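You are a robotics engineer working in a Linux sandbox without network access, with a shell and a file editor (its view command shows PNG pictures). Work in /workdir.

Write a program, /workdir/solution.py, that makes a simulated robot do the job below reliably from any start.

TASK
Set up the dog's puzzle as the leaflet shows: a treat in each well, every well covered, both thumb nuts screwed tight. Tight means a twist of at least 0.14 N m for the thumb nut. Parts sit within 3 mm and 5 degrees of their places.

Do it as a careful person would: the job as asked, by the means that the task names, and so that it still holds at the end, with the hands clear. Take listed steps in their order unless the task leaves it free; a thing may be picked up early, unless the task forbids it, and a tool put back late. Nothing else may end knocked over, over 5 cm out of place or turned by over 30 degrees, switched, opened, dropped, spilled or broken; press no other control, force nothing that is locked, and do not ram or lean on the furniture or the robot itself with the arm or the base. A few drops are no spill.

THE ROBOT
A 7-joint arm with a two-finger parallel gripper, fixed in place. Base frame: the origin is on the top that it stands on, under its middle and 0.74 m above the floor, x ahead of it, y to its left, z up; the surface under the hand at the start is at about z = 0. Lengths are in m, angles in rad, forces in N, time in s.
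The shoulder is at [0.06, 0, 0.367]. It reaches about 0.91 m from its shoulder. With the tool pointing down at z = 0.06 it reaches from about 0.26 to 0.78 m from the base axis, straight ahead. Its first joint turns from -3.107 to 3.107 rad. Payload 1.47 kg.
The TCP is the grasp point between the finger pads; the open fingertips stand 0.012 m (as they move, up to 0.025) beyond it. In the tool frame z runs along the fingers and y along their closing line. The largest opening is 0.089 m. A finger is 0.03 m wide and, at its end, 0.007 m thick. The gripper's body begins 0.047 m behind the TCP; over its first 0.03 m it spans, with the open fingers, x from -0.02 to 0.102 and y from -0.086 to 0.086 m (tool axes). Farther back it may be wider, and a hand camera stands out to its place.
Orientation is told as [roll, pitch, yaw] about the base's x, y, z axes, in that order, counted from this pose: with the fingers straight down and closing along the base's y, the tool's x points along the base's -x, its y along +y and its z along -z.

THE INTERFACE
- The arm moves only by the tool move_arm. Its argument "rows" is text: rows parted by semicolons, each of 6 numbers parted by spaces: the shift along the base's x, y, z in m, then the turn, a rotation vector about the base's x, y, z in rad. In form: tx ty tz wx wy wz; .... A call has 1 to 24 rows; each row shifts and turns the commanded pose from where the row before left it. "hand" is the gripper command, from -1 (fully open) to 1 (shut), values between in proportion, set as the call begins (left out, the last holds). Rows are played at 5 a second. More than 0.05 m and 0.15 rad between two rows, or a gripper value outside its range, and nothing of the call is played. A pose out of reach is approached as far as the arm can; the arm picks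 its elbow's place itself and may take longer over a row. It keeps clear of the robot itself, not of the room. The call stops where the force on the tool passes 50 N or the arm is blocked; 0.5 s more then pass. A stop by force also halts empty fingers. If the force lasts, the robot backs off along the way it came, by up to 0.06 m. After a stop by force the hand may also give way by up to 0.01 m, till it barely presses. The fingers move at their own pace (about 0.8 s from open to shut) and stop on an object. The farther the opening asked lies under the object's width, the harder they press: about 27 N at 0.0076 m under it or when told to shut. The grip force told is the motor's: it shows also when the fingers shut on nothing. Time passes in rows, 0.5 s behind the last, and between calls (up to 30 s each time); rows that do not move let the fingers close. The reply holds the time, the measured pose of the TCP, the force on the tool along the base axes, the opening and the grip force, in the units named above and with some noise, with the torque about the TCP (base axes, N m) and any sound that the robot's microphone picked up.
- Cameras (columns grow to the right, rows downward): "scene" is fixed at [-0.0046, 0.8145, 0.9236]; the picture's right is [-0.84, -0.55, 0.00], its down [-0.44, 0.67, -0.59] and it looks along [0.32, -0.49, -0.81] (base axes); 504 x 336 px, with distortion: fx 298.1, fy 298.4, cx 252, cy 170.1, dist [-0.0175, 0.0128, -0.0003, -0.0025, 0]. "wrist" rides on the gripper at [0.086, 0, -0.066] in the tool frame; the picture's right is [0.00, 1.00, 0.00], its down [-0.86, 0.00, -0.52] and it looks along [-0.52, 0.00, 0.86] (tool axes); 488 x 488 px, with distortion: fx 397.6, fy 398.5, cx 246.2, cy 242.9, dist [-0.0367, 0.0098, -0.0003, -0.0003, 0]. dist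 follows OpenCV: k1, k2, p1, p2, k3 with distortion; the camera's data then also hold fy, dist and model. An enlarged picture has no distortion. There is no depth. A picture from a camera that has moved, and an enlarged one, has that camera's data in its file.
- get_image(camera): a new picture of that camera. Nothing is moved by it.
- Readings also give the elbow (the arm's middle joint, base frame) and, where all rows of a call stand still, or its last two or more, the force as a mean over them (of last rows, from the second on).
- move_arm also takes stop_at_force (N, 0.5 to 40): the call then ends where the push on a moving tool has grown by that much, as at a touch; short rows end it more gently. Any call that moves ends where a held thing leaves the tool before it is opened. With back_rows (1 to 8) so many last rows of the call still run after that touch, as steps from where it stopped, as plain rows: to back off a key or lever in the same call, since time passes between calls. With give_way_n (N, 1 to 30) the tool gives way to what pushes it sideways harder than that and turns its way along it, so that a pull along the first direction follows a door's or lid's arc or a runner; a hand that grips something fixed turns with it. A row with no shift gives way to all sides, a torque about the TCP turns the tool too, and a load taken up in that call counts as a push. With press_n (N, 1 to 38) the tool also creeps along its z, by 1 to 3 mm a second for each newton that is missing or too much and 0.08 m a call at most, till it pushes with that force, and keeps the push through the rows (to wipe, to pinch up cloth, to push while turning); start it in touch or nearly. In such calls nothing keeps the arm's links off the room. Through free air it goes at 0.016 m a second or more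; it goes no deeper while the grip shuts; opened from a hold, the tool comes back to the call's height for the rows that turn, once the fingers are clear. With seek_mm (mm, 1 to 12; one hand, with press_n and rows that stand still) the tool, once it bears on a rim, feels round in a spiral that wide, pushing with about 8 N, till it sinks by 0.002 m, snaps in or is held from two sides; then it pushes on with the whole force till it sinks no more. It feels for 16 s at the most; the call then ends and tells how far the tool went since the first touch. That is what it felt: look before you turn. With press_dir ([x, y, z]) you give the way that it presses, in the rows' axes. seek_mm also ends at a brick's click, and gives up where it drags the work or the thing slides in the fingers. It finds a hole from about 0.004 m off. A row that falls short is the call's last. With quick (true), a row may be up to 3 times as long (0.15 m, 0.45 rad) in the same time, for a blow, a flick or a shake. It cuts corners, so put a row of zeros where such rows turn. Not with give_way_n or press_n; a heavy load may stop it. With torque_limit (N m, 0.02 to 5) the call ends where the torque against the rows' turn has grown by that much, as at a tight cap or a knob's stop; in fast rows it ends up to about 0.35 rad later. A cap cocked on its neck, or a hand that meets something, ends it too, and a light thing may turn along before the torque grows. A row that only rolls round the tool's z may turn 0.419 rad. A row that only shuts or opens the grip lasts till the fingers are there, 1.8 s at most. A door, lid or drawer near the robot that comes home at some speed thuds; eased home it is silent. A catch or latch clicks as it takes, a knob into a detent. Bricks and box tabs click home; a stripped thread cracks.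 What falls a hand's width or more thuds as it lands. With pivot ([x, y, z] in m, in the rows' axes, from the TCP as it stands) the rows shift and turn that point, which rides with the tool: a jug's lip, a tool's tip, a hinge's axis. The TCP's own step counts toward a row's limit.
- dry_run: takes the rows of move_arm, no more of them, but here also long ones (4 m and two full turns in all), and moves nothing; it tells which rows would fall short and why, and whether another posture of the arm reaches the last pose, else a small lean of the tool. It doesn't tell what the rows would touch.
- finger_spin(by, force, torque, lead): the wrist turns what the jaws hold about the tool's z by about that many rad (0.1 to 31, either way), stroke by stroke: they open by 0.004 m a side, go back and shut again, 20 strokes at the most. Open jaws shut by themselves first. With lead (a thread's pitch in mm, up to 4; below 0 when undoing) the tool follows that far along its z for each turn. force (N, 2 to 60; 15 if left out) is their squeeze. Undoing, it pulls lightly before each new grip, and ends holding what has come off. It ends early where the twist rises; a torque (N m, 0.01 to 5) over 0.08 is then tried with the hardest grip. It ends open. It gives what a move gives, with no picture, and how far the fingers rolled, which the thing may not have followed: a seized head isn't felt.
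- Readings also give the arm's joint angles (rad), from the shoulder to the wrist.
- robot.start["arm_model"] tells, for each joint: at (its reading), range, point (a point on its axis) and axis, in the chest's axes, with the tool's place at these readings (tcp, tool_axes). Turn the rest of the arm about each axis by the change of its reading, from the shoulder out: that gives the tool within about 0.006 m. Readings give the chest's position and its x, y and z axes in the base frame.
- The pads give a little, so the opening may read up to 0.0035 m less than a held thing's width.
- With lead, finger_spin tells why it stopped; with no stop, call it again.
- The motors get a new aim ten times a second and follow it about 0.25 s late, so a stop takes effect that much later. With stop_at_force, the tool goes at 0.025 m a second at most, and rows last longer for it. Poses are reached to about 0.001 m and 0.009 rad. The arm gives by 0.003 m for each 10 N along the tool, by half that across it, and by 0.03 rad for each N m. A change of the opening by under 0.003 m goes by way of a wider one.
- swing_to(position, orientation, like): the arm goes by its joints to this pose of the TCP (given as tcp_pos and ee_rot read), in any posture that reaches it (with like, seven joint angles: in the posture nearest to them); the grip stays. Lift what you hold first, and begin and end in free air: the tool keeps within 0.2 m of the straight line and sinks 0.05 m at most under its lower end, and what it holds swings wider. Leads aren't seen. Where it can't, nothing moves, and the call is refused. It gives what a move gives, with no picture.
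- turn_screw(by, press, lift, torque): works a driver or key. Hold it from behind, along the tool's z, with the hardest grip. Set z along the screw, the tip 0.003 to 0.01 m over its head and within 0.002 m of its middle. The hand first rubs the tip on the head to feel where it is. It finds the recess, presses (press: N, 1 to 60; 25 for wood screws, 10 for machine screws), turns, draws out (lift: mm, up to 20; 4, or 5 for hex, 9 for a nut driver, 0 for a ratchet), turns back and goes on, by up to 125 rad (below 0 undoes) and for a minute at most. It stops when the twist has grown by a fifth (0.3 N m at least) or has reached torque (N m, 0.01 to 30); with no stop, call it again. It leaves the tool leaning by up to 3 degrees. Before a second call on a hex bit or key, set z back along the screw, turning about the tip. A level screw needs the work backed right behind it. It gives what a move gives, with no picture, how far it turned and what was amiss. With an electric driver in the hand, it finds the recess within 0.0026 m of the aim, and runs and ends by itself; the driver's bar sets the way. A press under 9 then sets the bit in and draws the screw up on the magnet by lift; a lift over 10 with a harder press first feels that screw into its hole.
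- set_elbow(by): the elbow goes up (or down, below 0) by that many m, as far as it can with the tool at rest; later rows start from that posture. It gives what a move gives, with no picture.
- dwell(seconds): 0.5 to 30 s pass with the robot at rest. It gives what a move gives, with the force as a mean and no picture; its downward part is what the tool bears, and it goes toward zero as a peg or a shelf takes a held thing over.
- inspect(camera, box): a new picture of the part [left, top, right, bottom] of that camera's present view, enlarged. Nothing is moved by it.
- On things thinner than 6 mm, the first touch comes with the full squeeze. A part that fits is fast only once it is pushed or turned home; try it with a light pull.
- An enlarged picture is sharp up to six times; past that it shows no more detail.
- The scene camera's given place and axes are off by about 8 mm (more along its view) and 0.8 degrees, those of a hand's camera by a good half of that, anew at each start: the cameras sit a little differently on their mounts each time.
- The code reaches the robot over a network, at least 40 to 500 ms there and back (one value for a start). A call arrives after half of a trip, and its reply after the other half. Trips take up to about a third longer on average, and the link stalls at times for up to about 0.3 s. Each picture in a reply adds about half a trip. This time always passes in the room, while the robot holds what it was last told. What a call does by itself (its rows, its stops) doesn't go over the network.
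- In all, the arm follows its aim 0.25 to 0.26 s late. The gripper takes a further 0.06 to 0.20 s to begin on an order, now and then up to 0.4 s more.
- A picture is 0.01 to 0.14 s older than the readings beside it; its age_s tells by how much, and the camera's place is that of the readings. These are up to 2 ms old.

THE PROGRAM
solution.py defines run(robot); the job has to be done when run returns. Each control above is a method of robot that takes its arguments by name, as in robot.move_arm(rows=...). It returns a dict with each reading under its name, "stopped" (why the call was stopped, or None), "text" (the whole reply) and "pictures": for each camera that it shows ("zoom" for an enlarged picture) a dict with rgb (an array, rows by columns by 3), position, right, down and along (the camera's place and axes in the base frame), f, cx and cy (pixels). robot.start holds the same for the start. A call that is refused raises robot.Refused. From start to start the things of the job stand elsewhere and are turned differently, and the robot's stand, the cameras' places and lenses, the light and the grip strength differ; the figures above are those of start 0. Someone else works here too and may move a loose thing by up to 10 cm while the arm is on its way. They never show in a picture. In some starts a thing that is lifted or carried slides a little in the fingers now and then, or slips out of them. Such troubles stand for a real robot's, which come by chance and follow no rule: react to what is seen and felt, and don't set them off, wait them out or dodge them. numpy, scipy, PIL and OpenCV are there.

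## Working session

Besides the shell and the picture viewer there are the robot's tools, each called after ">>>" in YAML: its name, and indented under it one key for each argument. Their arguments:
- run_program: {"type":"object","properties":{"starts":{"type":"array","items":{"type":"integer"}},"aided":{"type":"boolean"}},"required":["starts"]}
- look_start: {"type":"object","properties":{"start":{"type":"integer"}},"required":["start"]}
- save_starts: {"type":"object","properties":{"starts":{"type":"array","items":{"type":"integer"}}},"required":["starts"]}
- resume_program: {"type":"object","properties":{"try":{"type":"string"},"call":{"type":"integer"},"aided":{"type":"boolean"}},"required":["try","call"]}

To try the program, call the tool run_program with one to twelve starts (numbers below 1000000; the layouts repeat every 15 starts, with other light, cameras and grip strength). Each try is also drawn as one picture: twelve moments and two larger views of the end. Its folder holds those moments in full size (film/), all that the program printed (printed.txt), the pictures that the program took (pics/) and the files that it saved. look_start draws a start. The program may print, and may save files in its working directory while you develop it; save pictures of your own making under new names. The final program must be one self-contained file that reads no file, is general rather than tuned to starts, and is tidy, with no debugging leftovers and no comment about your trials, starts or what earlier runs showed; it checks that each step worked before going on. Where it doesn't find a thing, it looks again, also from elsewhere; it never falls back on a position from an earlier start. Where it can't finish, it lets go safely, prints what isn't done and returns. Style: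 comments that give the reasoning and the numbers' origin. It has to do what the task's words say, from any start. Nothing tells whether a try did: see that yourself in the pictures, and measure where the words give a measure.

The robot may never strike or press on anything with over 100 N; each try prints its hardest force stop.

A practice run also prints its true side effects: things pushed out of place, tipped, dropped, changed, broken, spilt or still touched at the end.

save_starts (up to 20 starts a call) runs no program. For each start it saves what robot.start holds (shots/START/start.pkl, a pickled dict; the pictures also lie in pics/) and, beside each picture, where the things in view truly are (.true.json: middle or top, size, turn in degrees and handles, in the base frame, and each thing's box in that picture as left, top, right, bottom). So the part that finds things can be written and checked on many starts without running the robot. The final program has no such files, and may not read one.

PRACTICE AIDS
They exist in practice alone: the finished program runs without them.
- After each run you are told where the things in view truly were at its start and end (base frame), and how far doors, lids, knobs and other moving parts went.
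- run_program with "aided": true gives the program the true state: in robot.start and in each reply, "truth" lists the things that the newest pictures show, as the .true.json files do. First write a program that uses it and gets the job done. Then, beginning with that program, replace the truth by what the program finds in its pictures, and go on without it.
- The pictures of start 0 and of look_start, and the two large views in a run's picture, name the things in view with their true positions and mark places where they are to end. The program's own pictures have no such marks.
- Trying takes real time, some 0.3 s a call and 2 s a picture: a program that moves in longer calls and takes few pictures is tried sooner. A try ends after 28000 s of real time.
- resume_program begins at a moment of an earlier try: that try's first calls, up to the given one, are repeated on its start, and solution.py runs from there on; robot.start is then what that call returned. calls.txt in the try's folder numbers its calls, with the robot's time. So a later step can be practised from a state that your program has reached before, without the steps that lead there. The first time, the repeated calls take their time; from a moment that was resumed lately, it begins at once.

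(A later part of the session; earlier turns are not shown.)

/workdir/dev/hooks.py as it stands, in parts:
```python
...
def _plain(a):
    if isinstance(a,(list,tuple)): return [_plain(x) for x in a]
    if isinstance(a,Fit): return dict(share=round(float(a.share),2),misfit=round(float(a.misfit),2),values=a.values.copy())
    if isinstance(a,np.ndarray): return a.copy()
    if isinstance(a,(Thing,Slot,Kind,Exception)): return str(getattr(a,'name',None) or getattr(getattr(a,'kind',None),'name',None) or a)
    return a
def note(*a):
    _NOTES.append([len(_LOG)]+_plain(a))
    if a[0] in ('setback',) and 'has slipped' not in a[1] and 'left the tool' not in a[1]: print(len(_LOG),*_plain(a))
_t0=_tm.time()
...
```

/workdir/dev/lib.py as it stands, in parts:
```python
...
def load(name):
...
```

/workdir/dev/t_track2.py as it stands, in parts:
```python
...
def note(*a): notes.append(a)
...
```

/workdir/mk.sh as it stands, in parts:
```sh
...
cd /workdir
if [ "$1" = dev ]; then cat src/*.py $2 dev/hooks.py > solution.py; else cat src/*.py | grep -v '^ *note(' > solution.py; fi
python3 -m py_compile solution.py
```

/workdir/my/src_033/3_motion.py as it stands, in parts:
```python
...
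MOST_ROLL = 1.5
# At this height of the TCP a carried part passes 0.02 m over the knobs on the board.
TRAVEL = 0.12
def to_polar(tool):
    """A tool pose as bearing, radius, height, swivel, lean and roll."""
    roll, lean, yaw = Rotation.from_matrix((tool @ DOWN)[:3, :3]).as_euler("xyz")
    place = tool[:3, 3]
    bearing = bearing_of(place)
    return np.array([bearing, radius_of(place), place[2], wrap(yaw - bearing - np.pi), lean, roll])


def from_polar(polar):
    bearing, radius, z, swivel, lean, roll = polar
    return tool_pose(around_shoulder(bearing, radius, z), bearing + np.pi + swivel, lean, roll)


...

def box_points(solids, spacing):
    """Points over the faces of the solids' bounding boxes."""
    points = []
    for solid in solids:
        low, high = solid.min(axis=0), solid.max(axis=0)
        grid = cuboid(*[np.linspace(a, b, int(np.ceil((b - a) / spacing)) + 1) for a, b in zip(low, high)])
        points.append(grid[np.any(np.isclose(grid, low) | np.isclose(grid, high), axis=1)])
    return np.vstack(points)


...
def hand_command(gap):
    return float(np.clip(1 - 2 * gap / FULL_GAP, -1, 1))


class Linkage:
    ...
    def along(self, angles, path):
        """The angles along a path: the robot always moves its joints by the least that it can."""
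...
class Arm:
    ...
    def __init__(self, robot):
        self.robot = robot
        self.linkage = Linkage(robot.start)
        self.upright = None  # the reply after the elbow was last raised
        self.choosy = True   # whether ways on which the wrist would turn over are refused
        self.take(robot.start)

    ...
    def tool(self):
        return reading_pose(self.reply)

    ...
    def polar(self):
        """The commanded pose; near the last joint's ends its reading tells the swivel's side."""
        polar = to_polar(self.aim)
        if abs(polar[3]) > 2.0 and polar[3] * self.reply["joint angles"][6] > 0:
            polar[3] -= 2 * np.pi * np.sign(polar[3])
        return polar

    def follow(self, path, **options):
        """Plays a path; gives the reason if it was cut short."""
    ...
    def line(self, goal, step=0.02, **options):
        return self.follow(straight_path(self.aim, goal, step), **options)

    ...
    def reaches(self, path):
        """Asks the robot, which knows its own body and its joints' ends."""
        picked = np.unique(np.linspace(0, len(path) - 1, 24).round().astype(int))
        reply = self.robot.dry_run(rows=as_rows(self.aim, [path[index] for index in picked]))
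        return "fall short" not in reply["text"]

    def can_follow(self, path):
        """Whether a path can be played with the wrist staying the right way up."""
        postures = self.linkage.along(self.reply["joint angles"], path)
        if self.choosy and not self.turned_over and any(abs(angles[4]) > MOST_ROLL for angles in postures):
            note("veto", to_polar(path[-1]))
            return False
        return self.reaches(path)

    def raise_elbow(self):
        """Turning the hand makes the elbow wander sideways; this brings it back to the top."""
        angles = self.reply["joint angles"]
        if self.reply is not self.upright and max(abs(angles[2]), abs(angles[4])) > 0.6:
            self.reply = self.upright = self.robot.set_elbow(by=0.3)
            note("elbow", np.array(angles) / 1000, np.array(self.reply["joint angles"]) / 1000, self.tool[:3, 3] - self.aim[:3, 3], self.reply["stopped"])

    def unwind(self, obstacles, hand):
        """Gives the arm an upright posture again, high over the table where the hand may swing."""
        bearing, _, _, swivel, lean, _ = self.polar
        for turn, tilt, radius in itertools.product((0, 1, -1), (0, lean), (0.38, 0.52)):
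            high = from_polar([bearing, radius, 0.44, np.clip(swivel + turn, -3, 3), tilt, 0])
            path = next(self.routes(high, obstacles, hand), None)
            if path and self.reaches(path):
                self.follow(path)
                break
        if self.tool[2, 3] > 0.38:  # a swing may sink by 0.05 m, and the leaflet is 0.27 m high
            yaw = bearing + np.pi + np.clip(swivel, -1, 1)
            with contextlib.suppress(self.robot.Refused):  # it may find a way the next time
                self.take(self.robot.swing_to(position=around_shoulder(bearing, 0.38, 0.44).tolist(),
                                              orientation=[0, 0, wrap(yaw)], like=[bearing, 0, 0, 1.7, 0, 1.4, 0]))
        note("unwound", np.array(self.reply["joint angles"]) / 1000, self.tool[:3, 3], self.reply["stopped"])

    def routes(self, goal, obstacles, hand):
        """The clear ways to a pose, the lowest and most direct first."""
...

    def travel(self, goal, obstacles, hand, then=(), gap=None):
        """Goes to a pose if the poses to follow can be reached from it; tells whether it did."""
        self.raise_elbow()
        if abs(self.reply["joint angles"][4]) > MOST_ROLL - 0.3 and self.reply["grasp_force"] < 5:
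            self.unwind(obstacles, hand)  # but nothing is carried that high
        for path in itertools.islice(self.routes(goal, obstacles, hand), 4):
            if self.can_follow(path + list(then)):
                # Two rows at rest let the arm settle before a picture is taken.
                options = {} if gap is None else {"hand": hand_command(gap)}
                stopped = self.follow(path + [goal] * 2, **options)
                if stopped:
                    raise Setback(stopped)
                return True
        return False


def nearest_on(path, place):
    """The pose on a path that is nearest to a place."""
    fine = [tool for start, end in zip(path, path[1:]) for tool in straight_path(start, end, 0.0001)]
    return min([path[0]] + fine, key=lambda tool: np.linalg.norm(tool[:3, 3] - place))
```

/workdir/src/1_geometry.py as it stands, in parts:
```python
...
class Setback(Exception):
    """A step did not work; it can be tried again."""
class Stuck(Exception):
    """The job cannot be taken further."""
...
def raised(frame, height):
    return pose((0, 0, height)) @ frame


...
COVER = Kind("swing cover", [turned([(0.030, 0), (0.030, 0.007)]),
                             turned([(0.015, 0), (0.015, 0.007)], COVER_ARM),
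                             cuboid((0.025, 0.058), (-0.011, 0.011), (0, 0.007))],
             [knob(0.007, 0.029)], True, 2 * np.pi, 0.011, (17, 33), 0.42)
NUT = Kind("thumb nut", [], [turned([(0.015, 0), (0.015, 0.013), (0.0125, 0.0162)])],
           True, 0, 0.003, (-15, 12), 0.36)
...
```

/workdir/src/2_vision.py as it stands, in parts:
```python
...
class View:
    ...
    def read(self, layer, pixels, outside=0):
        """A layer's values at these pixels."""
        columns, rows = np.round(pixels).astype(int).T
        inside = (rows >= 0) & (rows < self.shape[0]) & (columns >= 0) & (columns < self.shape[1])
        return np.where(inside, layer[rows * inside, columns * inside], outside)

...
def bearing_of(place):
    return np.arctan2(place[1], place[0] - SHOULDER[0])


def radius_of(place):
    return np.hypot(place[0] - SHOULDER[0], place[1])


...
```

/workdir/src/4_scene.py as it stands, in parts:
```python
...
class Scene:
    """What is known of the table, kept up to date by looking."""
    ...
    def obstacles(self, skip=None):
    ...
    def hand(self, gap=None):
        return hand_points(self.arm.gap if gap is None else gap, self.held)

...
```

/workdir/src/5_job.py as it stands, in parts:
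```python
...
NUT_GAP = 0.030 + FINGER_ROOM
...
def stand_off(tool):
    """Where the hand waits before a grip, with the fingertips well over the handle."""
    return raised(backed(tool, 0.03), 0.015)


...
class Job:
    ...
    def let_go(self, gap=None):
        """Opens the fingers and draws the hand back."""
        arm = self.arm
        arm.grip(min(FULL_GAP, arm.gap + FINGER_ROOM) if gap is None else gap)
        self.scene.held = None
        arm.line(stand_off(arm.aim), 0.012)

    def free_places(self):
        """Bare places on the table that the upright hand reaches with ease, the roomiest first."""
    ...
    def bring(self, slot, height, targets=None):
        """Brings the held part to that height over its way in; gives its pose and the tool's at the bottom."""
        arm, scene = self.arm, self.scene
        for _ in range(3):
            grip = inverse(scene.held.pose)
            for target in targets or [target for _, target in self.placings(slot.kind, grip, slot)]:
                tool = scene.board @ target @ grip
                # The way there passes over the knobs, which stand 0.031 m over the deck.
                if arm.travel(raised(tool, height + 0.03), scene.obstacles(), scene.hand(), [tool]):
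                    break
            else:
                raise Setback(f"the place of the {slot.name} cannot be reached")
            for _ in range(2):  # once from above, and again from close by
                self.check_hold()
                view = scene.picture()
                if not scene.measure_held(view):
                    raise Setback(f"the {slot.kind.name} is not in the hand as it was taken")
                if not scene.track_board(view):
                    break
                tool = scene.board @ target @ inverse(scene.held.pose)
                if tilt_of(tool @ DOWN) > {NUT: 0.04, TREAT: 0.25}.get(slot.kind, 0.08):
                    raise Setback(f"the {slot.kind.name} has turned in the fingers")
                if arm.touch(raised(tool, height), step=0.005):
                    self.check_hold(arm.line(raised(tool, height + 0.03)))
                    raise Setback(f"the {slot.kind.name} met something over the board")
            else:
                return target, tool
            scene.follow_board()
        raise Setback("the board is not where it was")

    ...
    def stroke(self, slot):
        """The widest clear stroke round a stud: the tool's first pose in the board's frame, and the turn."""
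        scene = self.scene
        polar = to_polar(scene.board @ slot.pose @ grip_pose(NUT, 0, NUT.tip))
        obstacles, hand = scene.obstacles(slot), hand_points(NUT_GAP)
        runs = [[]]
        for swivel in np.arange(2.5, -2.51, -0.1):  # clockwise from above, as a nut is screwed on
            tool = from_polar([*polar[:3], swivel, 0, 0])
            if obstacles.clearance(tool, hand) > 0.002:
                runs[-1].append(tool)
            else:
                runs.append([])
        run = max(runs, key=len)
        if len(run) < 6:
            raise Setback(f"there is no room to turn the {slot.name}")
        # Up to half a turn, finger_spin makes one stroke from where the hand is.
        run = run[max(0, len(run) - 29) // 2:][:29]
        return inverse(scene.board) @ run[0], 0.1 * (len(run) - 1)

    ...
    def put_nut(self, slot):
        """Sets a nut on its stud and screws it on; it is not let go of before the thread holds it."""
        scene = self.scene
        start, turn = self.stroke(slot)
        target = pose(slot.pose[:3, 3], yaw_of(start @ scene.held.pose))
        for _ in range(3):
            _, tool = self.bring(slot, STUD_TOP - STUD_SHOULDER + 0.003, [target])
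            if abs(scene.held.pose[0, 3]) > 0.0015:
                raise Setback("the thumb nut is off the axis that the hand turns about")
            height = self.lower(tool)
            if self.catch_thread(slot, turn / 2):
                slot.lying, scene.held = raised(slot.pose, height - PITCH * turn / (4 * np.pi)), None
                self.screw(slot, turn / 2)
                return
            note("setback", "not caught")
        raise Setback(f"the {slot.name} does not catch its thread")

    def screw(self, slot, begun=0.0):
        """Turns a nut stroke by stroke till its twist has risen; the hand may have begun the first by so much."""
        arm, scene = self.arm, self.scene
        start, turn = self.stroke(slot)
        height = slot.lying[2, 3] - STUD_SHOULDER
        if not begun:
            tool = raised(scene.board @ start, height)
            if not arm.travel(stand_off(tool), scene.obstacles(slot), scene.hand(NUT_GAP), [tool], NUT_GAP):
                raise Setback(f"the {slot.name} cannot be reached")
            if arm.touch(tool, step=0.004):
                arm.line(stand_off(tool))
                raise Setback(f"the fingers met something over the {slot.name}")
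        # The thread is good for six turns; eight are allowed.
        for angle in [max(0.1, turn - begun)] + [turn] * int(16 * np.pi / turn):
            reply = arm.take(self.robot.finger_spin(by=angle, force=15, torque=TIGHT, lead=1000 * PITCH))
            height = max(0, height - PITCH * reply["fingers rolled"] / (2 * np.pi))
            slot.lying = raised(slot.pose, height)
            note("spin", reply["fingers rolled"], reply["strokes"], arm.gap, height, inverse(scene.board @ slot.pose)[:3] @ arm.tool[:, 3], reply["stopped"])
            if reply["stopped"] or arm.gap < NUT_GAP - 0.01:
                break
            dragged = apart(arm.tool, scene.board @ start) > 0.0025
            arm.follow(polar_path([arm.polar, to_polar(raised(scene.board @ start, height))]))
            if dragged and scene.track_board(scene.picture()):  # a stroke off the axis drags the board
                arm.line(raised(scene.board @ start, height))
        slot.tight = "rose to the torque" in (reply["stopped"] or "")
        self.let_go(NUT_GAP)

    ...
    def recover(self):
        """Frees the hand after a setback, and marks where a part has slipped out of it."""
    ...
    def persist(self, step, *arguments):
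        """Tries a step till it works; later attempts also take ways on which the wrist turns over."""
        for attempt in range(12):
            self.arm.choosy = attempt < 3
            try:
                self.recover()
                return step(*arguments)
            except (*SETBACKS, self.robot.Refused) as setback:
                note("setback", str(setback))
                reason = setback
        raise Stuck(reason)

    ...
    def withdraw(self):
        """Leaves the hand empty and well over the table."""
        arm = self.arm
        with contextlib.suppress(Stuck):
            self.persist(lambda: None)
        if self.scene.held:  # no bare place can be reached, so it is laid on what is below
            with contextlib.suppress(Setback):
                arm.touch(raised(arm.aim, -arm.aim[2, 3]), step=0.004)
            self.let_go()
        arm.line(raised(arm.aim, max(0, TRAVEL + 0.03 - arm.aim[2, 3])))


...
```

```bash
cd /workdir && python3 - <<'EOF'
def edit(p,*pairs):
    s=open(p).read()
    for a,b in pairs:
        assert s.count(a)==1,(a,s.count(a))
        s=s.replace(a,b)
    open(p,'w').write(s)
edit('src/3_motion.py',
('''# At this height of the TCP''','''# Nearer to the shoulder the upright arm folds till four of its axes are parallel, and wobbles as the hand rolls.
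FOLDED = 0.28
# At this height of the TCP'''),
('''    def can_follow(self, path):
        """Whether a path can be played with the wrist staying the right way up."""
        postures = self.linkage.along(self.reply["joint angles"], path)
        if self.choosy and not self.turned_over and any(abs(angles[4]) > MOST_ROLL for angles in postures):
            note("veto", to_polar(path[-1]))
            return False
        return self.reaches(path)
''','''    def turns_over(self, path):
        """Whether the wrist would turn over on a path."""
        postures = self.linkage.along(self.reply["joint angles"], path)
        return not self.turned_over and any(abs(angles[4]) > MOST_ROLL for angles in postures)
'''),
('''    def travel(self, goal, obstacles, hand, then=(), gap=None):
        """Goes to a pose if the poses to follow can be reached from it; tells whether it did."""
        self.raise_elbow()
        if abs(self.reply["joint angles"][4]) > MOST_ROLL - 0.3 and self.reply["grasp_force"] < 5:
            self.unwind(obstacles, hand)  # but nothing is carried that high
        for path in itertools.islice(self.routes(goal, obstacles, hand), 4):
            if self.can_follow(path + list(then)):
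''','''    def lower_elbow(self, bearing, obstacles, hand):
        """Swings the elbow out to the side, where the last joint rolls the hand alone; tells whether it did."""
        if not self.travel(from_polar([bearing, 0.38, TRAVEL + 0.02, 0, 0, 0]), obstacles, hand):
            return False
        self.raise_elbow()
        self.reply = self.robot.set_elbow(by=-0.14)
        note("lowered elbow", np.array(self.reply["joint angles"]) / 1000, self.reply["stopped"])
        return True

    def travel(self, goal, obstacles, hand, then=(), gap=None, rolling=False):
        """Goes to a pose if the poses to follow can be reached from it; tells whether it did.

        If the hand is to roll there, the arm comes in a posture that is steady for that.
        """
        bearing, radius = to_polar(goal)[:2]
        aside = rolling and radius < FOLDED and self.lower_elbow(bearing, obstacles, hand)
        if not aside:
            self.raise_elbow()
            if abs(self.reply["joint angles"][4]) > MOST_ROLL - 0.3 and self.reply["grasp_force"] < 5:
                self.unwind(obstacles, hand)  # but nothing is carried that high
        for path in itertools.islice(self.routes(goal, obstacles, hand), 4):
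            whole = path + list(then)
            if (aside or not self.choosy or not self.turns_over(whole)) and self.reaches(whole):
'''))
edit('src/5_job.py',
('''                if arm.travel(raised(tool, height + 0.03), scene.obstacles(), scene.hand(), [tool]):
''','''                if arm.travel(raised(tool, height + 0.03), scene.obstacles(), scene.hand(), [tool],
                              rolling=slot.kind is NUT):
'''),
('''            if not arm.travel(stand_off(tool), scene.obstacles(slot), scene.hand(NUT_GAP), [tool], NUT_GAP):
''','''            if not arm.travel(stand_off(tool), scene.obstacles(slot), scene.hand(NUT_GAP), [tool], NUT_GAP, True):
'''),
('''        for swivel in np.arange(2.5, -2.51, -0.1):  # clockwise from above, as a nut is screwed on
''','''        widest = 2.0 if polar[1] < FOLDED else 2.5  # an elbow that is aside shifts the last joint's range
        for swivel in np.arange(widest, -widest - 0.01, -0.1):  # clockwise from above, as a nut is screwed on
'''))
EOF
cat > dev/skip_nuts.py <<'EOF'

_steps=leaflet_steps
def leaflet_steps():
    return [s for s in _steps() if s.kind in (COVER,NUT)]
EOF
./mk.sh && python3 dev/lint.py; grep -n "can_follow" dev/*.py src/*.py | head -3; ./mk.sh dev dev/skip_nuts.py
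```

```text
(no output)
```

>>> run_program:
  starts: [211,46,61]
  aided: true

```text
start 211: the program ran to its end; ended at 3520 s after 9992 calls; force stops 0; side effects: none; picture: runs/038_start211/film.png
truly, at the start (base frame, m): puzzle board middle [0.333, -0.163, 0.025], turned 141.0 degrees; bone treat middle [0.38, 0.111, 0.008], turned 154.0 degrees; bone treat middle [0.239, 0.201, 0.012], turned 124.0 degrees; bone treat middle [0.185, 0.284, 0.008], turned 175.0 degrees; bone treat middle [0.537, 0.022, 0.008], turned 175.0 degrees; bone treat middle [0.474, -0.019, 0.008], turned 96.0 degrees; puzzle slider middle [0.645, -0.361, 0.014], turned -60.0 degrees; swing cover middle [0.598, -0.504, 0.015], turned -161.0 degrees; puzzle slider middle [0.547, -0.261, 0.014], turned 32.0 degrees; swing cover middle [0.639, -0.186, 0.015], turned 148.0 degrees; bone block middle [0.774, -0.293, 0.016], turned 70.0 degrees; thumb nut middle [0.465, 0.068, 0.008], turned -168.0 degrees
truly, at the end (base frame, m): puzzle board middle [0.335, -0.146, 0.025], turned 134.0 degrees; bone treat middle [0.38, 0.111, 0.008], turned 154.0 degrees; bone treat middle [0.239, 0.201, 0.012], turned 124.0 degrees; bone treat middle [0.185, 0.284, 0.008], turned 175.0 degrees; bone treat middle [0.537, 0.022, 0.008], turned 175.0 degrees; bone treat middle [0.474, -0.019, 0.008], turned 96.0 degrees; puzzle slider middle [0.645, -0.361, 0.014], turned -60.0 degrees; swing cover middle [0.261, -0.128, 0.047], turned -46.0 degrees; puzzle slider middle [0.547, -0.261, 0.014], turned 32.0 degrees; swing cover middle [0.35, -0.223, 0.047], turned 134.0 degrees; bone block middle [0.774, -0.293, 0.016], turned 70.0 degrees; thumb nut middle [0.377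, -0.251, 0.049], turned -130.0 degrees; thumb nut middle [0.232, -0.099, 0.049], turned 124.0 degrees; treat tray middle [0.222, 0.12, 0.005], turned -43.0 degrees
1043 setback there is no place to look from
1845 setback there is no place to look from
2647 setback there is no place to look from
3463 setback there is no place to look from
4279 setback there is no place to look from
5095 setback there is no place to look from
5911 setback there is no place to look from
6727 setback there is no place to look from
7543 setback there is no place to look from
8359 setback there is no place to look from
9175 setback there is no place to look from
9991 setback there is no place to look from
Stopped: there is no place to look from. Not done:

start 46: the program ran to its end; ended at 752 s after 239 calls; force stops 0; side effects: none; picture: runs/038_start46/film.png
truly, at the start (base frame, m): puzzle board middle [0.333, -0.163, 0.025], turned 141.0 degrees; bone treat middle [0.38, 0.111, 0.008], turned 154.0 degrees; bone treat middle [0.239, 0.201, 0.012], turned 124.0 degrees; bone treat middle [0.185, 0.284, 0.008], turned 175.0 degrees; bone treat middle [0.537, 0.022, 0.008], turned 175.0 degrees; bone treat middle [0.474, -0.019, 0.008], turned 96.0 degrees; puzzle slider middle [0.645, -0.361, 0.014], turned -60.0 degrees; swing cover middle [0.598, -0.504, 0.015], turned -161.0 degrees; puzzle slider middle [0.547, -0.261, 0.014], turned 32.0 degrees; swing cover middle [0.639, -0.186, 0.015], turned 148.0 degrees; bone block middle [0.774, -0.293, 0.016], turned 70.0 degrees; thumb nut middle [0.465, 0.068, 0.008], turned -168.0 degrees; thumb nut middle [0.352, 0.249, 0.008], turned 124.0 degrees; dog puzzle leaflet middle [0.644, 0.137, 0.133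], turned -45.0 degrees; treat tray middle [0.222, 0.12, 0.005], turned -43.0 degrees
truly, at the end (base frame, m): puzzle board middle [0.333, -0.159, 0.025], turned 139.0 degrees; bone treat middle [0.537, 0.022, 0.008], turned 175.0 degrees; bone treat middle [0.474, -0.019, 0.008], turned 96.0 degrees; puzzle slider middle [0.645, -0.361, 0.014], turned -60.0 degrees; swing cover middle [0.255, -0.148, 0.047], turned -41.0 degrees; puzzle slider middle [0.547, -0.261, 0.014], turned 32.0 degrees; swing cover middle [0.355, -0.233, 0.047], turned 140.0 degrees; bone block middle [0.774, -0.293, 0.016], turned 70.0 degrees; thumb nut middle [0.385, -0.259, 0.049], turned -124.0 degrees; thumb nut middle [0.226, -0.122, 0.049], turned 139.0 degrees; treat tray middle [0.222, 0.12, 0.005], turned -43.0 degrees; dog puzzle leaflet middle [0.644, 0.137, 0.133], turned -45.0 degrees
The puzzle is set up.

start 61: the program ran to its end; ended at 1981 s after 9991 calls; force stops 0; side effects: none; picture: runs/038_start61/film.png
truly, at the start (base frame, m): puzzle board middle [0.333, -0.163, 0.025], turned 141.0 degrees; bone treat middle [0.38, 0.111, 0.008], turned 154.0 degrees; bone treat middle [0.239, 0.201, 0.012], turned 124.0 degrees; bone treat middle [0.185, 0.284, 0.008], turned 175.0 degrees; bone treat middle [0.537, 0.022, 0.008], turned 175.0 degrees; bone treat middle [0.474, -0.019, 0.008], turned 96.0 degrees; puzzle slider middle [0.645, -0.361, 0.014], turned -60.0 degrees; swing cover middle [0.598, -0.504, 0.015], turned -161.0 degrees; puzzle slider middle [0.547, -0.261, 0.014], turned 32.0 degrees; swing cover middle [0.639, -0.186, 0.015], turned 148.0 degrees; bone block middle [0.774, -0.293, 0.016], turned 70.0 degrees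; thumb nut middle [0.465, 0.068, 0.008], turned -168.0 degrees; thumb nut middle [0.352, 0.249, 0.008], turned 124.0 degrees
truly, at the end (base frame, m): puzzle board middle [0.328, -0.149, 0.025], turned 135.0 degrees; bone treat middle [0.38, 0.111, 0.008], turned 154.0 degrees; bone treat middle [0.239, 0.201, 0.012], turned 124.0 degrees; bone treat middle [0.185, 0.284, 0.008], turned 175.0 degrees; bone treat middle [0.537, 0.022, 0.008], turned 175.0 degrees; bone treat middle [0.474, -0.019, 0.008], turned 96.0 degrees; puzzle slider middle [0.645, -0.361, 0.014], turned -60.0 degrees; swing cover middle [0.253, -0.133, 0.047], turned -45.0 degrees; puzzle slider middle [0.547, -0.261, 0.014], turned 32.0 degrees; swing cover middle [0.345, -0.224, 0.047], turned 136.0 degrees; bone block middle [0.774, -0.293, 0.016], turned 70.0 degrees; thumb nut middle [0.373, -0.252, 0.049], turned -116.0 degrees; thumb nut middle [0.224, -0.105, 0.049], turned 138.0 degrees; treat tray middle [0.222, 0.12, 0.005], turned -43.0 degrees
1042 setback there is no place to look from
1844 setback there is no place to look from
2646 setback there is no place to look from
3462 setback there is no place to look from
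4278 setback there is no place to look from
5094 setback there is no place to look from
5910 setback there is no place to look from
6726 setback there is no place to look from
7542 setback there is no place to look from
8358 setback there is no place to look from
9174 setback there is no place to look from
9990 setback there is no place to look from
Stopped: there is no place to look from. Not done:
```

```bash
cd /workdir && python3 - <<'EOF'
import pickle,numpy as np
np.set_printoptions(precision=2,suppress=True,linewidth=200)
for s in (211,46,61):
    L=pickle.load(open(f'runs/038_start{s}/log.pkl','rb'))
    n0=[n[0] for n in L['notes'] if n[1]=='lowered elbow']; print(s,n0)
    for e in L['log'][n0[0]-3:n0[0]+(12 if s==211 else 4)]:
        r=e['reply']
        if 'joint angles' in r: print(' ',e['n'],e['call'],e['stack'][1],np.array(r['joint angles']),np.array(r['elbow']),(r.get('stopped') or '')[:30], r['text'].split('\n')[-1][:80] if e['call']=='set_elbow' else '')
    if s==211:
        k=[n[0] for n in L['notes'] if n[1]=='spin'][-1]
        for e in L['log'][k-1:k+10]:
            r=e['reply']; print('  ',e['n'],e['call'],e['stack'][1],np.array(r['joint angles']) if 'joint angles' in r else r['text'][-150:])
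EOF
```

```text
211 [178]
  177 move_arm travel [-0.4   0.09 -0.26  2.58  0.06  0.48 -0.05] [ 0.12 -0.04  0.66]  
  178 set_elbow travel [ 0.85  1.   -1.5   2.47  1.25  1.1  -0.85] [0.26 0.15 0.52]  chest axes: [[1.0, 0.0, 0.0], [0.0, 1.0, 0.0], [0.0, 0.0, 1.0]]
  180 move_arm travel [ 1.5   1.16 -1.62  3.04  1.48  1.16 -2.25] [0.13 0.26 0.49]  
  182 move_arm line [ 1.39  1.13 -1.41  3.01  1.66  1.11 -2.33] [0.16 0.26 0.49]  
  184 move_arm line [ 1.4   1.13 -1.42  3.    1.66  1.11 -2.32] [0.16 0.26 0.48]  
  185 move_arm line [ 1.38  1.12 -1.39  3.    1.68  1.1  -2.33] [0.16 0.25 0.49] stopped in row 6: the force on 
  186 move_arm catch_thread [ 1.34  1.02 -1.4   2.99  1.65  1.   -0.95] [0.17 0.24 0.51]  
  187 move_arm line [ 1.34  1.02 -1.4   2.99  1.65  1.   -0.95] [0.17 0.24 0.51] stopped in row 3: the force on 
  188 finger_spin put_nut [ 1.28  0.78 -1.41  2.99  1.58  0.76  0.43] [0.17 0.19 0.57]  
  189 move_arm screw [ 1.29  0.76 -1.41  2.99  1.57  0.75 -1.86] [0.17 0.19 0.57]  
  190 move_arm screw [ 1.28  0.77 -1.4   2.99  1.59  0.75 -2.39] [0.17 0.19 0.57]  
   237 finger_spin put_nut [ 0.97  0.19 -1.07  3.02  1.39  0.17 -0.17]
   238 move_arm let_go [ 0.97  0.19 -1.07  3.02  1.39  0.17 -0.17]
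   239 move_arm line [ 0.97  0.19 -1.07  3.02  1.39  0.17 -0.17]
   240 get_image _picture taken
   241 set_elbow travel [ 0.97  0.19 -1.07  3.02  1.39  0.17 -0.17]
   242 dry_run unwind ould fall short: row 2, 3 (row 2: the arm would meet the robot's body; short by 0.025 m and 0.0 rad; another posture of the arm reaches the last pose)
   243 dry_run unwind ould fall short: row 2, 3 (row 2: the arm would meet the robot's body; short by 0.025 m and 0.0 rad; another posture of the arm reaches the last pose)
   244 dry_run unwind ould fall short: row 2, 3 (row 2: the arm would meet the robot's body; short by 0.025 m and 0.0 rad; another posture of the arm reaches the last pose)
   245 dry_run unwind ould fall short: row 2, 3 (row 2: the arm would meet the robot's body; short by 0.025 m and 0.0 rad; another posture of the arm reaches the last pose)
   246 dry_run unwind ould fall short: row 2, 3 (row 2: the arm would meet the robot's body; short by 0.025 m and 0.0 rad; another posture of the arm reaches the last pose)
   247 dry_run unwind ould fall short: row 2, 3 (row 2: the arm would meet the robot's body; short by 0.025 m and 0.0 rad; another posture of the arm reaches the last pose)
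46 [177]
  176 move_arm travel [-0.36  0.08 -0.3   2.58  0.05  0.48 -0.03] [ 0.13 -0.04  0.66]  
  177 set_elbow travel [ 0.86  1.01 -1.5   2.47  1.25  1.1  -0.85] [0.26 0.15 0.52]  chest axes: [[1.0, 0.0001, 0.0], [-0.0001, 1.0, 0.0], [0.0, 0.0, 1.0]]
  179 move_arm travel [ 1.49  1.02 -1.65  3.03  1.43  1.04 -2.26] [0.13 0.24 0.52]  
  181 move_arm line [ 1.35  0.97 -1.44  3.    1.61  0.96 -2.35] [0.17 0.23 0.53]  
61 [179]
  178 move_arm travel [-0.35  0.08 -0.3   2.58  0.05  0.48 -0.04] [ 0.12 -0.04  0.66]  
  179 set_elbow travel [ 0.86  1.03 -1.51  2.46  1.25  1.13 -0.85] [0.27 0.16 0.51]  chest axes: [[1.0, 0.0, 0.0], [0.0, 1.0, 0.0], [0.0, 0.0, 1.0]]
  181 move_arm travel [ 1.47  1.04 -1.64  3.03  1.44  1.06 -2.27] [0.14 0.24 0.52]  
  183 move_arm line [ 1.33  0.99 -1.43  2.99  1.61  0.99 -2.35] [0.17 0.23 0.52]  
```

```bash
cd /workdir && python3 - <<'EOF'
import pickle,numpy as np
np.set_printoptions(precision=2,suppress=True,linewidth=200)
for s in (211,46):
    L=pickle.load(open(f'runs/038_start{s}/log.pkl','rb')); E={e['n']:e for e in L['log']}
    n0=[n[0] for n in L['notes'] if n[1]=='lowered elbow'][0]
    for n in L['notes']:
        if n[1]=='spin' and n[0]>n0:
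            r=E[n[0]]['reply']; q=[E[m]['reply'] for m in range(n[0]-4,n[0]) if 'joint angles' in E[m]['reply']][-1]
            print(s,n[0],n[3],(1000*n[6]).round(1),np.array(q['joint angles'])[[1,3,4,6]],np.array(r['joint angles'])[[1,3,4,6]],'t %.0f'%(r['time']-q['time']),(r['stopped'] or '')[:20])
L=pickle.load(open(f'runs/038_start211/log.pkl','rb')); E={e['n']:e for e in L['log']}
for n in (238,239,241): print(E[n]['reply']['tcp_pos'],E[n]['reply']['stopped'],E[n]['reply']['text'][:90].replace('\n',' '))
EOF
```

```text
211 188 2 [ 0.2  0.9 34.8] [ 1.02  2.99  1.65 -0.95] [0.78 2.99 1.58 0.43] t 7 
211 191 2 [ 1.1  0.3 34.7] [ 0.77  2.99  1.59 -2.39] [0.59 2.99 1.51 0.43] t 8 
211 194 2 [ 0.7  0.4 34.1] [ 0.41  2.99  1.43 -2.35] [0.43 3.   1.43 0.45] t 8 
211 197 2 [  3.7 -10.5  34.7] [ 0.15  3.04  1.15 -2.17] [0.42 3.01 1.45 0.49] t 8 
211 202 2 [ 1.5 -3.3 34.5] [ 0.46  3.    1.46 -2.29] [0.45 3.01 1.46 0.53] t 8 
211 207 2 [ 0.2 -0.6 32.5] [ 0.19  3.02  1.29 -2.16] [0.37 3.01 1.44 0.55] t 8 
211 210 2 [ 0.7 -2.7 32.9] [ 0.2   3.02  1.29 -2.16] [0.34 3.01 1.46 0.55] t 8 
211 215 2 [ 0.8 -9.7 30.9] [ 0.16  3.03  1.25 -2.12] [0.35 3.   1.46 0.6 ] t 8 
211 220 2 [ 3.2 -5.4 30.2] [ 0.18  3.03  1.33 -2.09] [0.31 3.01 1.43 0.69] t 8 
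211 225 2 [ 0.9 -1.2 30.5] [ 0.18  3.03  1.3  -2.02] [0.36 3.01 1.46 0.7 ] t 9 
211 228 2 [ 1.4 -0.7 29.9] [ 0.17  3.03  1.31 -2.03] [0.31 3.02 1.47 0.67] t 8 
211 231 2 [ 0.2  1.  29.6] [ 0.19  3.02  1.34 -2.06] [0.3  3.01 1.43 0.7 ] t 9 
211 234 2 [ 1.3 -0.6 28. ] [ 0.18  3.02  1.35 -2.07] [0.24 3.01 1.41 0.7 ] t 8 
211 237 3 [ 2.3  0.3 27.2] [ 0.16  3.02  1.34 -2.06] [ 0.19  3.02  1.39 -0.17] t 17 the twist at the wri
46 187 2 [ 0.4  0.  33.8] [ 0.89  2.99  1.62 -0.98] [0.7  2.99 1.56 0.41] t 7 
46 190 2 [ 1.  -0.4 34.4] [ 0.62  2.99  1.52 -2.37] [0.54 2.99 1.48 0.44] t 8 
46 193 2 [ 0.3 -1.8 34.9] [ 0.21  3.02  1.25 -2.25] [0.41 3.   1.4  0.48] t 8 
46 196 2 [ 1.6 -6.3 30.8] [ 0.12  3.05  1.06 -2.11] [0.37 3.   1.43 0.47] t 8 
46 201 2 [ 0.7 -1.  34. ] [ 0.41  3.    1.44 -2.31] [0.45 3.   1.44 0.5 ] t 8 
46 204 2 [ 1.2 -1.7 32. ] [ 0.17  3.03  1.22 -2.18] [0.37 3.   1.42 0.51] t 8 
46 207 2 [ 1.2 -0.6 31.2] [ 0.17  3.03  1.24 -2.2 ] [0.39 3.   1.45 0.48] t 8 
46 210 2 [ 1.3 -0.4 30.9] [ 0.17  3.03  1.24 -2.19] [0.38 3.   1.44 0.49] t 8 
46 213 2 [ 1.4 -1.  31.1] [ 0.18  3.02  1.27 -2.22] [0.37 3.   1.45 0.48] t 8 
46 216 2 [ 1.1  0.1 30.3] [ 0.16  3.02  1.25 -2.21] [0.34 3.   1.42 0.49] t 8 
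46 219 2 [ 0.3 -0.1 30.4] [ 0.17  3.02  1.26 -2.21] [0.33 3.   1.41 0.5 ] t 8 
46 222 2 [ 0.4 -0.6 28. ] [ 0.14  3.02  1.27 -2.23] [0.24 3.   1.41 0.47] t 9 
46 225 2 [ 0.9 -0.4 28.7] [ 0.14  3.02  1.23 -2.18] [0.28 3.   1.41 0.5 ] t 8 
46 228 3 [ 1.3 -0.5 28.3] [ 0.15  3.02  1.25 -2.21] [ 0.12  3.03  1.21 -1.66] t 15 the twist at the wri
[0.2326, -0.0992, 0.0677] None time: 732.7 tcp_pos: [0.2326, -0.0992, 0.0677] ee_rot: [-0.002, -0.004, 1.836] wrist_force
[0.2326, -0.0992, 0.0677] None time: 733.6 tcp_pos: [0.2326, -0.0992, 0.0677] ee_rot: [-0.002, -0.004, 1.836] wrist_force
[0.2325, -0.0992, 0.0677] None time: 735.5 tcp_pos: [0.2325, -0.0992, 0.0677] ee_rot: [-0.002, -0.004, 1.836] wrist_force
```

```bash
cd /workdir && python3 - <<'EOF'
def edit(p,*pairs):
    s=open(p).read()
    for a,b in pairs:
        assert s.count(a)==1,(a,s.count(a))
        s=s.replace(a,b)
    open(p,'w').write(s)
p='src/3_motion.py'
s=open(p).read()
i=s.index("    def lower_elbow(self, bearing"); j=s.index("def nearest_on")
s=s[:i]+'''    def go(self, goal, obstacles, hand, then=(), gap=None):
        """Goes to a pose if the poses to follow can be reached from it; tells whether it did."""
        for path in itertools.islice(self.routes(goal, obstacles, hand), 4):
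            whole = path + list(then)
            if (self.aside or not self.choosy or not self.turns_over(whole)) and self.reaches(whole):
                # Two rows at rest let the arm settle before a picture is taken.
                options = {} if gap is None else {"hand": hand_command(gap)}
                stopped = self.follow(path + [goal] * 2, **options)
                if stopped:
                    raise Setback(stopped)
                return True
        return False

    def travel(self, goal, obstacles, hand, then=(), gap=None, rolling=False):
        """As go, but in a good posture: upright, or with the elbow aside if the hand is to roll near the stand."""
        def unfolded(tool):  # the elbow changes sides only where the arm has room for it
            return from_polar([bearing_of(tool[:3, 3]), FOLDED + 0.1, TRAVEL + 0.02, 0, 0, 0])

        if self.aside:
            self.go(unfolded(self.aim), obstacles, hand)
            self.aside = False
        self.raise_elbow()
        if abs(self.reply["joint angles"][4]) > MOST_ROLL - 0.3 and self.reply["grasp_force"] < 5:
            self.unwind(obstacles, hand)  # but nothing is carried that high
        if rolling and folded(goal) and self.go(unfolded(goal), obstacles, hand):
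            self.lower_elbow()
        return self.go(goal, obstacles, hand, then, gap)


'''+s[j:]
open(p,'w').write(s)
edit(p,
('''def box_points(''','''def folded(tool):
    return radius_of(tool[:3, 3]) < FOLDED


def box_points('''),
('''        self.choosy = True ''','''        self.aside = False   # whether it has been lowered since
        self.choosy = True '''),
('''    def unwind(self, obstacles, hand):''','''    def lower_elbow(self):
        """Swings the elbow out to the side, 0.15 m under its top, where the last joint rolls the hand alone."""
        self.reply = self.robot.set_elbow(by=min(-0.01, 0.5 - self.reply["elbow"][2]))
        self.aside = True
        note("lowered elbow", np.array(self.reply["joint angles"]) / 1000, self.tool[:3, 3] - self.aim[:3, 3])

    def back_off(self, goal):
        """Goes straight to a pose; if the folded arm is in its own way, it lowers its elbow for that."""
        if self.line(goal, 0.012) and folded(self.aim):
            self.lower_elbow()
            self.line(goal, 0.012)

    def unwind(self, obstacles, hand):'''))
edit('src/5_job.py',
('''        self.scene.held = None
        arm.line(stand_off(arm.aim), 0.012)
''','''        self.scene.held = None
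        arm.back_off(stand_off(arm.aim))
'''),
('''        arm.line(stand_off(arm.aim), 0.012)

    def stroke''','''        arm.back_off(stand_off(arm.aim))

    def stroke'''),
('''        arm.line(raised(arm.aim, max(0, TRAVEL''','''        arm.back_off(raised(arm.aim, max(0, TRAVEL'''),
('''            if reply["stopped"] or arm.gap < NUT_GAP - 0.01:
''','''            if arm.aside:  # the elbow creeps up during a stroke
                arm.lower_elbow()
            if reply["stopped"] or arm.gap < NUT_GAP - 0.01:
'''),
('''            try:
                self.recover()
''','''            try:
                if attempt > 2 and folded(self.arm.aim):  # the arm may be in its own way
                    self.arm.lower_elbow()
                self.recover()
'''))
EOF
cat >> dev/skip_nuts.py <<'EOF'
_look=Scene.look_at
def _look_at(self,*a,**k):
    if len(_LOG)>1500: raise Stuck("too many calls")
    return _look(self,*a,**k)
Scene.look_at=_look_at
EOF
./mk.sh && python3 dev/lint.py; ./mk.sh dev dev/skip_nuts.py
cat > dev/t_spin.py <<'EOF'
import pickle,glob,sys,numpy as np
np.set_printoptions(precision=2,suppress=True,linewidth=200)
for d in sorted(glob.glob(f'runs/{sys.argv[1]}*')):
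    L=pickle.load(open(d+'/log.pkl','rb')); E={e['n']:e for e in L['log']}
    ns=[n for n in L['notes'] if n[1]=='lowered elbow']
    if not ns: continue
    sp=[n for n in L['notes'] if n[1]=='spin' and n[0]>ns[0][0]]
    print(d[5:],'off',[round(1000*np.linalg.norm(n[6][:2]),1) for n in sp],'j2',[round(E[n[0]]['reply']['joint angles'][1],1) for n in sp],'elbow err',round(1000*max(np.linalg.norm(n[3]) for n in ns),1))
EOF
```

```text
(no output)
```

>>> run_program:
  starts: [211,46,61]
  aided: true

```text
start 211: the program ran to its end; ended at 784 s after 263 calls; force stops 0; side effects: none; picture: runs/039_start211/film.png
truly, at the start (base frame, m): puzzle board middle [0.333, -0.163, 0.025], turned 141.0 degrees; bone treat middle [0.38, 0.111, 0.008], turned 154.0 degrees; bone treat middle [0.239, 0.201, 0.012], turned 124.0 degrees; bone treat middle [0.185, 0.284, 0.008], turned 175.0 degrees; bone treat middle [0.537, 0.022, 0.008], turned 175.0 degrees; bone treat middle [0.474, -0.019, 0.008], turned 96.0 degrees; puzzle slider middle [0.645, -0.361, 0.014], turned -60.0 degrees; swing cover middle [0.598, -0.504, 0.015], turned -161.0 degrees; puzzle slider middle [0.547, -0.261, 0.014], turned 32.0 degrees; swing cover middle [0.639, -0.186, 0.015], turned 148.0 degrees; bone block middle [0.774, -0.293, 0.016], turned 70.0 degrees; thumb nut middle [0.465, 0.068, 0.008], turned -168.0 degrees
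truly, at the end (base frame, m): puzzle board middle [0.332, -0.161, 0.025], turned 140.0 degrees; bone treat middle [0.38, 0.111, 0.008], turned 154.0 degrees; bone treat middle [0.537, 0.022, 0.008], turned 175.0 degrees; bone treat middle [0.474, -0.019, 0.008], turned 96.0 degrees; puzzle slider middle [0.645, -0.361, 0.014], turned -60.0 degrees; swing cover middle [0.255, -0.152, 0.047], turned -40.0 degrees; puzzle slider middle [0.547, -0.261, 0.014], turned 32.0 degrees; swing cover middle [0.356, -0.235, 0.047], turned 140.0 degrees; bone block middle [0.774, -0.293, 0.016], turned 70.0 degrees; thumb nut middle [0.386, -0.261, 0.049], turned -121.0 degrees; thumb nut middle [0.225, -0.127, 0.049], turned 145.0 degrees; treat tray middle [0.222, 0.12, 0.005], turned -43.0 degrees; dog puzzle leaflet middle [0.644, 0.137, 0.133], turned -45.0 degrees
The puzzle is set up.

start 46: the program ran to its end; ended at 781 s after 256 calls; force stops 0; side effects: none; picture: runs/039_start46/film.png
truly, at the start (base frame, m): puzzle board middle [0.333, -0.163, 0.025], turned 141.0 degrees; bone treat middle [0.38, 0.111, 0.008], turned 154.0 degrees; bone treat middle [0.239, 0.201, 0.012], turned 124.0 degrees; bone treat middle [0.185, 0.284, 0.008], turned 175.0 degrees; bone treat middle [0.537, 0.022, 0.008], turned 175.0 degrees; bone treat middle [0.474, -0.019, 0.008], turned 96.0 degrees; puzzle slider middle [0.645, -0.361, 0.014], turned -60.0 degrees; swing cover middle [0.598, -0.504, 0.015], turned -161.0 degrees; puzzle slider middle [0.547, -0.261, 0.014], turned 32.0 degrees; swing cover middle [0.639, -0.186, 0.015], turned 148.0 degrees; bone block middle [0.774, -0.293, 0.016], turned 70.0 degrees; thumb nut middle [0.465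, 0.068, 0.008], turned -168.0 degrees; thumb nut middle [0.352, 0.249, 0.008], turned 124.0 degrees; dog puzzle leaflet middle [0.644, 0.137, 0.133], turned -45.0 degrees; treat tray middle [0.222, 0.12, 0.005], turned -43.0 degrees
truly, at the end (base frame, m): puzzle board middle [0.333, -0.163, 0.025], turned 141.0 degrees; bone treat middle [0.38, 0.111, 0.008], turned 154.0 degrees; bone treat middle [0.239, 0.201, 0.012], turned 124.0 degrees; bone treat middle [0.537, 0.022, 0.008], turned 175.0 degrees; bone treat middle [0.474, -0.019, 0.008], turned 96.0 degrees; puzzle slider middle [0.645, -0.361, 0.014], turned -60.0 degrees; swing cover middle [0.257, -0.155, 0.047], turned -39.0 degrees; puzzle slider middle [0.547, -0.261, 0.014], turned 32.0 degrees; swing cover middle [0.357, -0.237, 0.047], turned 141.0 degrees; bone block middle [0.774, -0.293, 0.016], turned 70.0 degrees; thumb nut middle [0.389, -0.262, 0.049], turned -122.0 degrees; thumb nut middle [0.225, -0.13, 0.049], turned 121.0 degrees; treat tray middle [0.222, 0.12, 0.005], turned -43.0 degrees
The puzzle is set up.

start 61: the program ran to its end; ended at 780 s after 288 calls; force stops 0; side effects: none; picture: runs/039_start61/film.png
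truly, at the start (base frame, m): puzzle board middle [0.333, -0.163, 0.025], turned 141.0 degrees; bone treat middle [0.38, 0.111, 0.008], turned 154.0 degrees; bone treat middle [0.239, 0.201, 0.012], turned 124.0 degrees; bone treat middle [0.185, 0.284, 0.008], turned 175.0 degrees; bone treat middle [0.537, 0.022, 0.008], turned 175.0 degrees; bone treat middle [0.474, -0.019, 0.008], turned 96.0 degrees; puzzle slider middle [0.645, -0.361, 0.014], turned -60.0 degrees; swing cover middle [0.598, -0.504, 0.015], turned -161.0 degrees; puzzle slider middle [0.547, -0.261, 0.014], turned 32.0 degrees; swing cover middle [0.639, -0.186, 0.015], turned 148.0 degrees; bone block middle [0.774, -0.293, 0.016], turned 70.0 degrees; thumb nut middle [0.465, 0.068, 0.008], turned -168.0 degrees; thumb nut middle [0.352, 0.249, 0.008], turned 124.0 degrees
truly, at the end (base frame, m): puzzle board middle [0.334, -0.163, 0.025], turned 141.0 degrees; bone treat middle [0.38, 0.111, 0.008], turned 154.0 degrees; bone treat middle [0.239, 0.201, 0.012], turned 124.0 degrees; bone treat middle [0.185, 0.284, 0.008], turned 175.0 degrees; bone treat middle [0.537, 0.022, 0.008], turned 175.0 degrees; bone treat middle [0.474, -0.019, 0.008], turned 96.0 degrees; puzzle slider middle [0.645, -0.361, 0.014], turned -60.0 degrees; swing cover middle [0.256, -0.155, 0.047], turned -39.0 degrees; puzzle slider middle [0.547, -0.261, 0.014], turned 32.0 degrees; swing cover middle [0.358, -0.236, 0.047], turned 140.0 degrees; bone block middle [0.774, -0.293, 0.016], turned 70.0 degrees; thumb nut middle [0.389, -0.261, 0.049], turned -118.0 degrees; thumb nut middle [0.225, -0.13, 0.049], turned 121.0 degrees; treat tray middle [0.222, 0.12, 0.005], turned -43.0 degrees
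183 setback the thumb nut is off the axis that the hand turns about
The puzzle is set up.
```

```bash
cd /workdir && python3 dev/t_spin.py 039
```

```text
039_start211 off [np.float64(2.3), np.float64(2.8), np.float64(0.8), np.float64(0.7), np.float64(1.6), np.float64(1.3), np.float64(0.5), np.float64(0.5), np.float64(1.6), np.float64(1.2), np.float64(1.7), np.float64(1.5), np.float64(1.0), np.float64(0.6)] j2 [0.8, 0.8, 0.8, 0.8, 0.8, 0.7, 0.8, 0.8, 0.7, 0.8, 0.8, 0.8, 0.7, 1.0] elbow err 1.7
039_start46 off [np.float64(0.5), np.float64(1.4), np.float64(1.2), np.float64(0.7), np.float64(0.8), np.float64(1.2), np.float64(0.7), np.float64(0.5), np.float64(0.4), np.float64(0.8), np.float64(0.5), np.float64(0.8), np.float64(0.8), np.float64(1.3)] j2 [0.7, 0.8, 0.8, 0.8, 0.8, 0.7, 0.8, 0.8, 0.8, 0.8, 0.7, 0.7, 0.7, 1.1] elbow err 1.2
039_start61 off [np.float64(1.0), np.float64(0.3), np.float64(0.2), np.float64(0.4), np.float64(0.7), np.float64(0.4), np.float64(1.1), np.float64(0.8), np.float64(0.4), np.float64(0.9), np.float64(1.2), np.float64(1.0), np.float64(1.4), np.float64(0.8)] j2 [0.7, 0.8, 0.8, 0.6, 0.8, 0.8, 0.7, 0.8, 0.8, 0.8, 0.8, 0.8, 0.8, 1.1] elbow err 1.9
```

```bash
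cd /workdir && python3 - <<'EOF'
def edit(p,*pairs):
    s=open(p).read()
    for a,b in pairs:
        assert s.count(a)==1,(a,s.count(a))
        s=s.replace(a,b)
    open(p,'w').write(s)
edit('src/5_job.py',('''                note("setback", str(setback))
''','''                note("setback", str(setback))
                print(f"Setback: {setback}.")
'''),('''            note("setback", "not caught")
''','''            note("not caught")
'''))
edit('src/4_scene.py',('''                note("setback", str(setback))
''','''                note("setback", str(setback))
                print(f"Setback: {setback}.")
'''))
edit('dev/hooks.py',("if a[0] in ('setback',) and 'has slipped' not in a[1] and 'left the tool' not in a[1]: print(len(_LOG),*_plain(a))","if a[0] in ('setback','not caught'): print(len(_LOG),'' if a[0]=='setback' else a[0],end='')"))
EOF
cp -r src my/src_039; python3 dev/show.py 034_start210 300 362 -k=setback,grip,closed,fallen,measure,held -p | cut -c1-170
```

```text
309 measure swing cover [ 201.8 -122.3    0. ][   0.    -0.  -158.3] [s0.99/m0.32]
313 grip swing cover [-0.5  0.9 37.1][180.    8.6 120. ] False
314 measure swing cover [ 201.8 -122.3    0. ][  -0.    -0.  -158.5] [s0.97/m0.42]
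317 closed 0.0237 0.02395 28.3 [-0.2 -0.4 -0.3]
321 setback stopped in row 24: the held thing left the tool; the commanded pose is
337 fallen swing cover [341.4 264.2   9. ][ -62.     3.5 -157. ] 0.3346 3
337 setback the swing cover was not found where it fell
```

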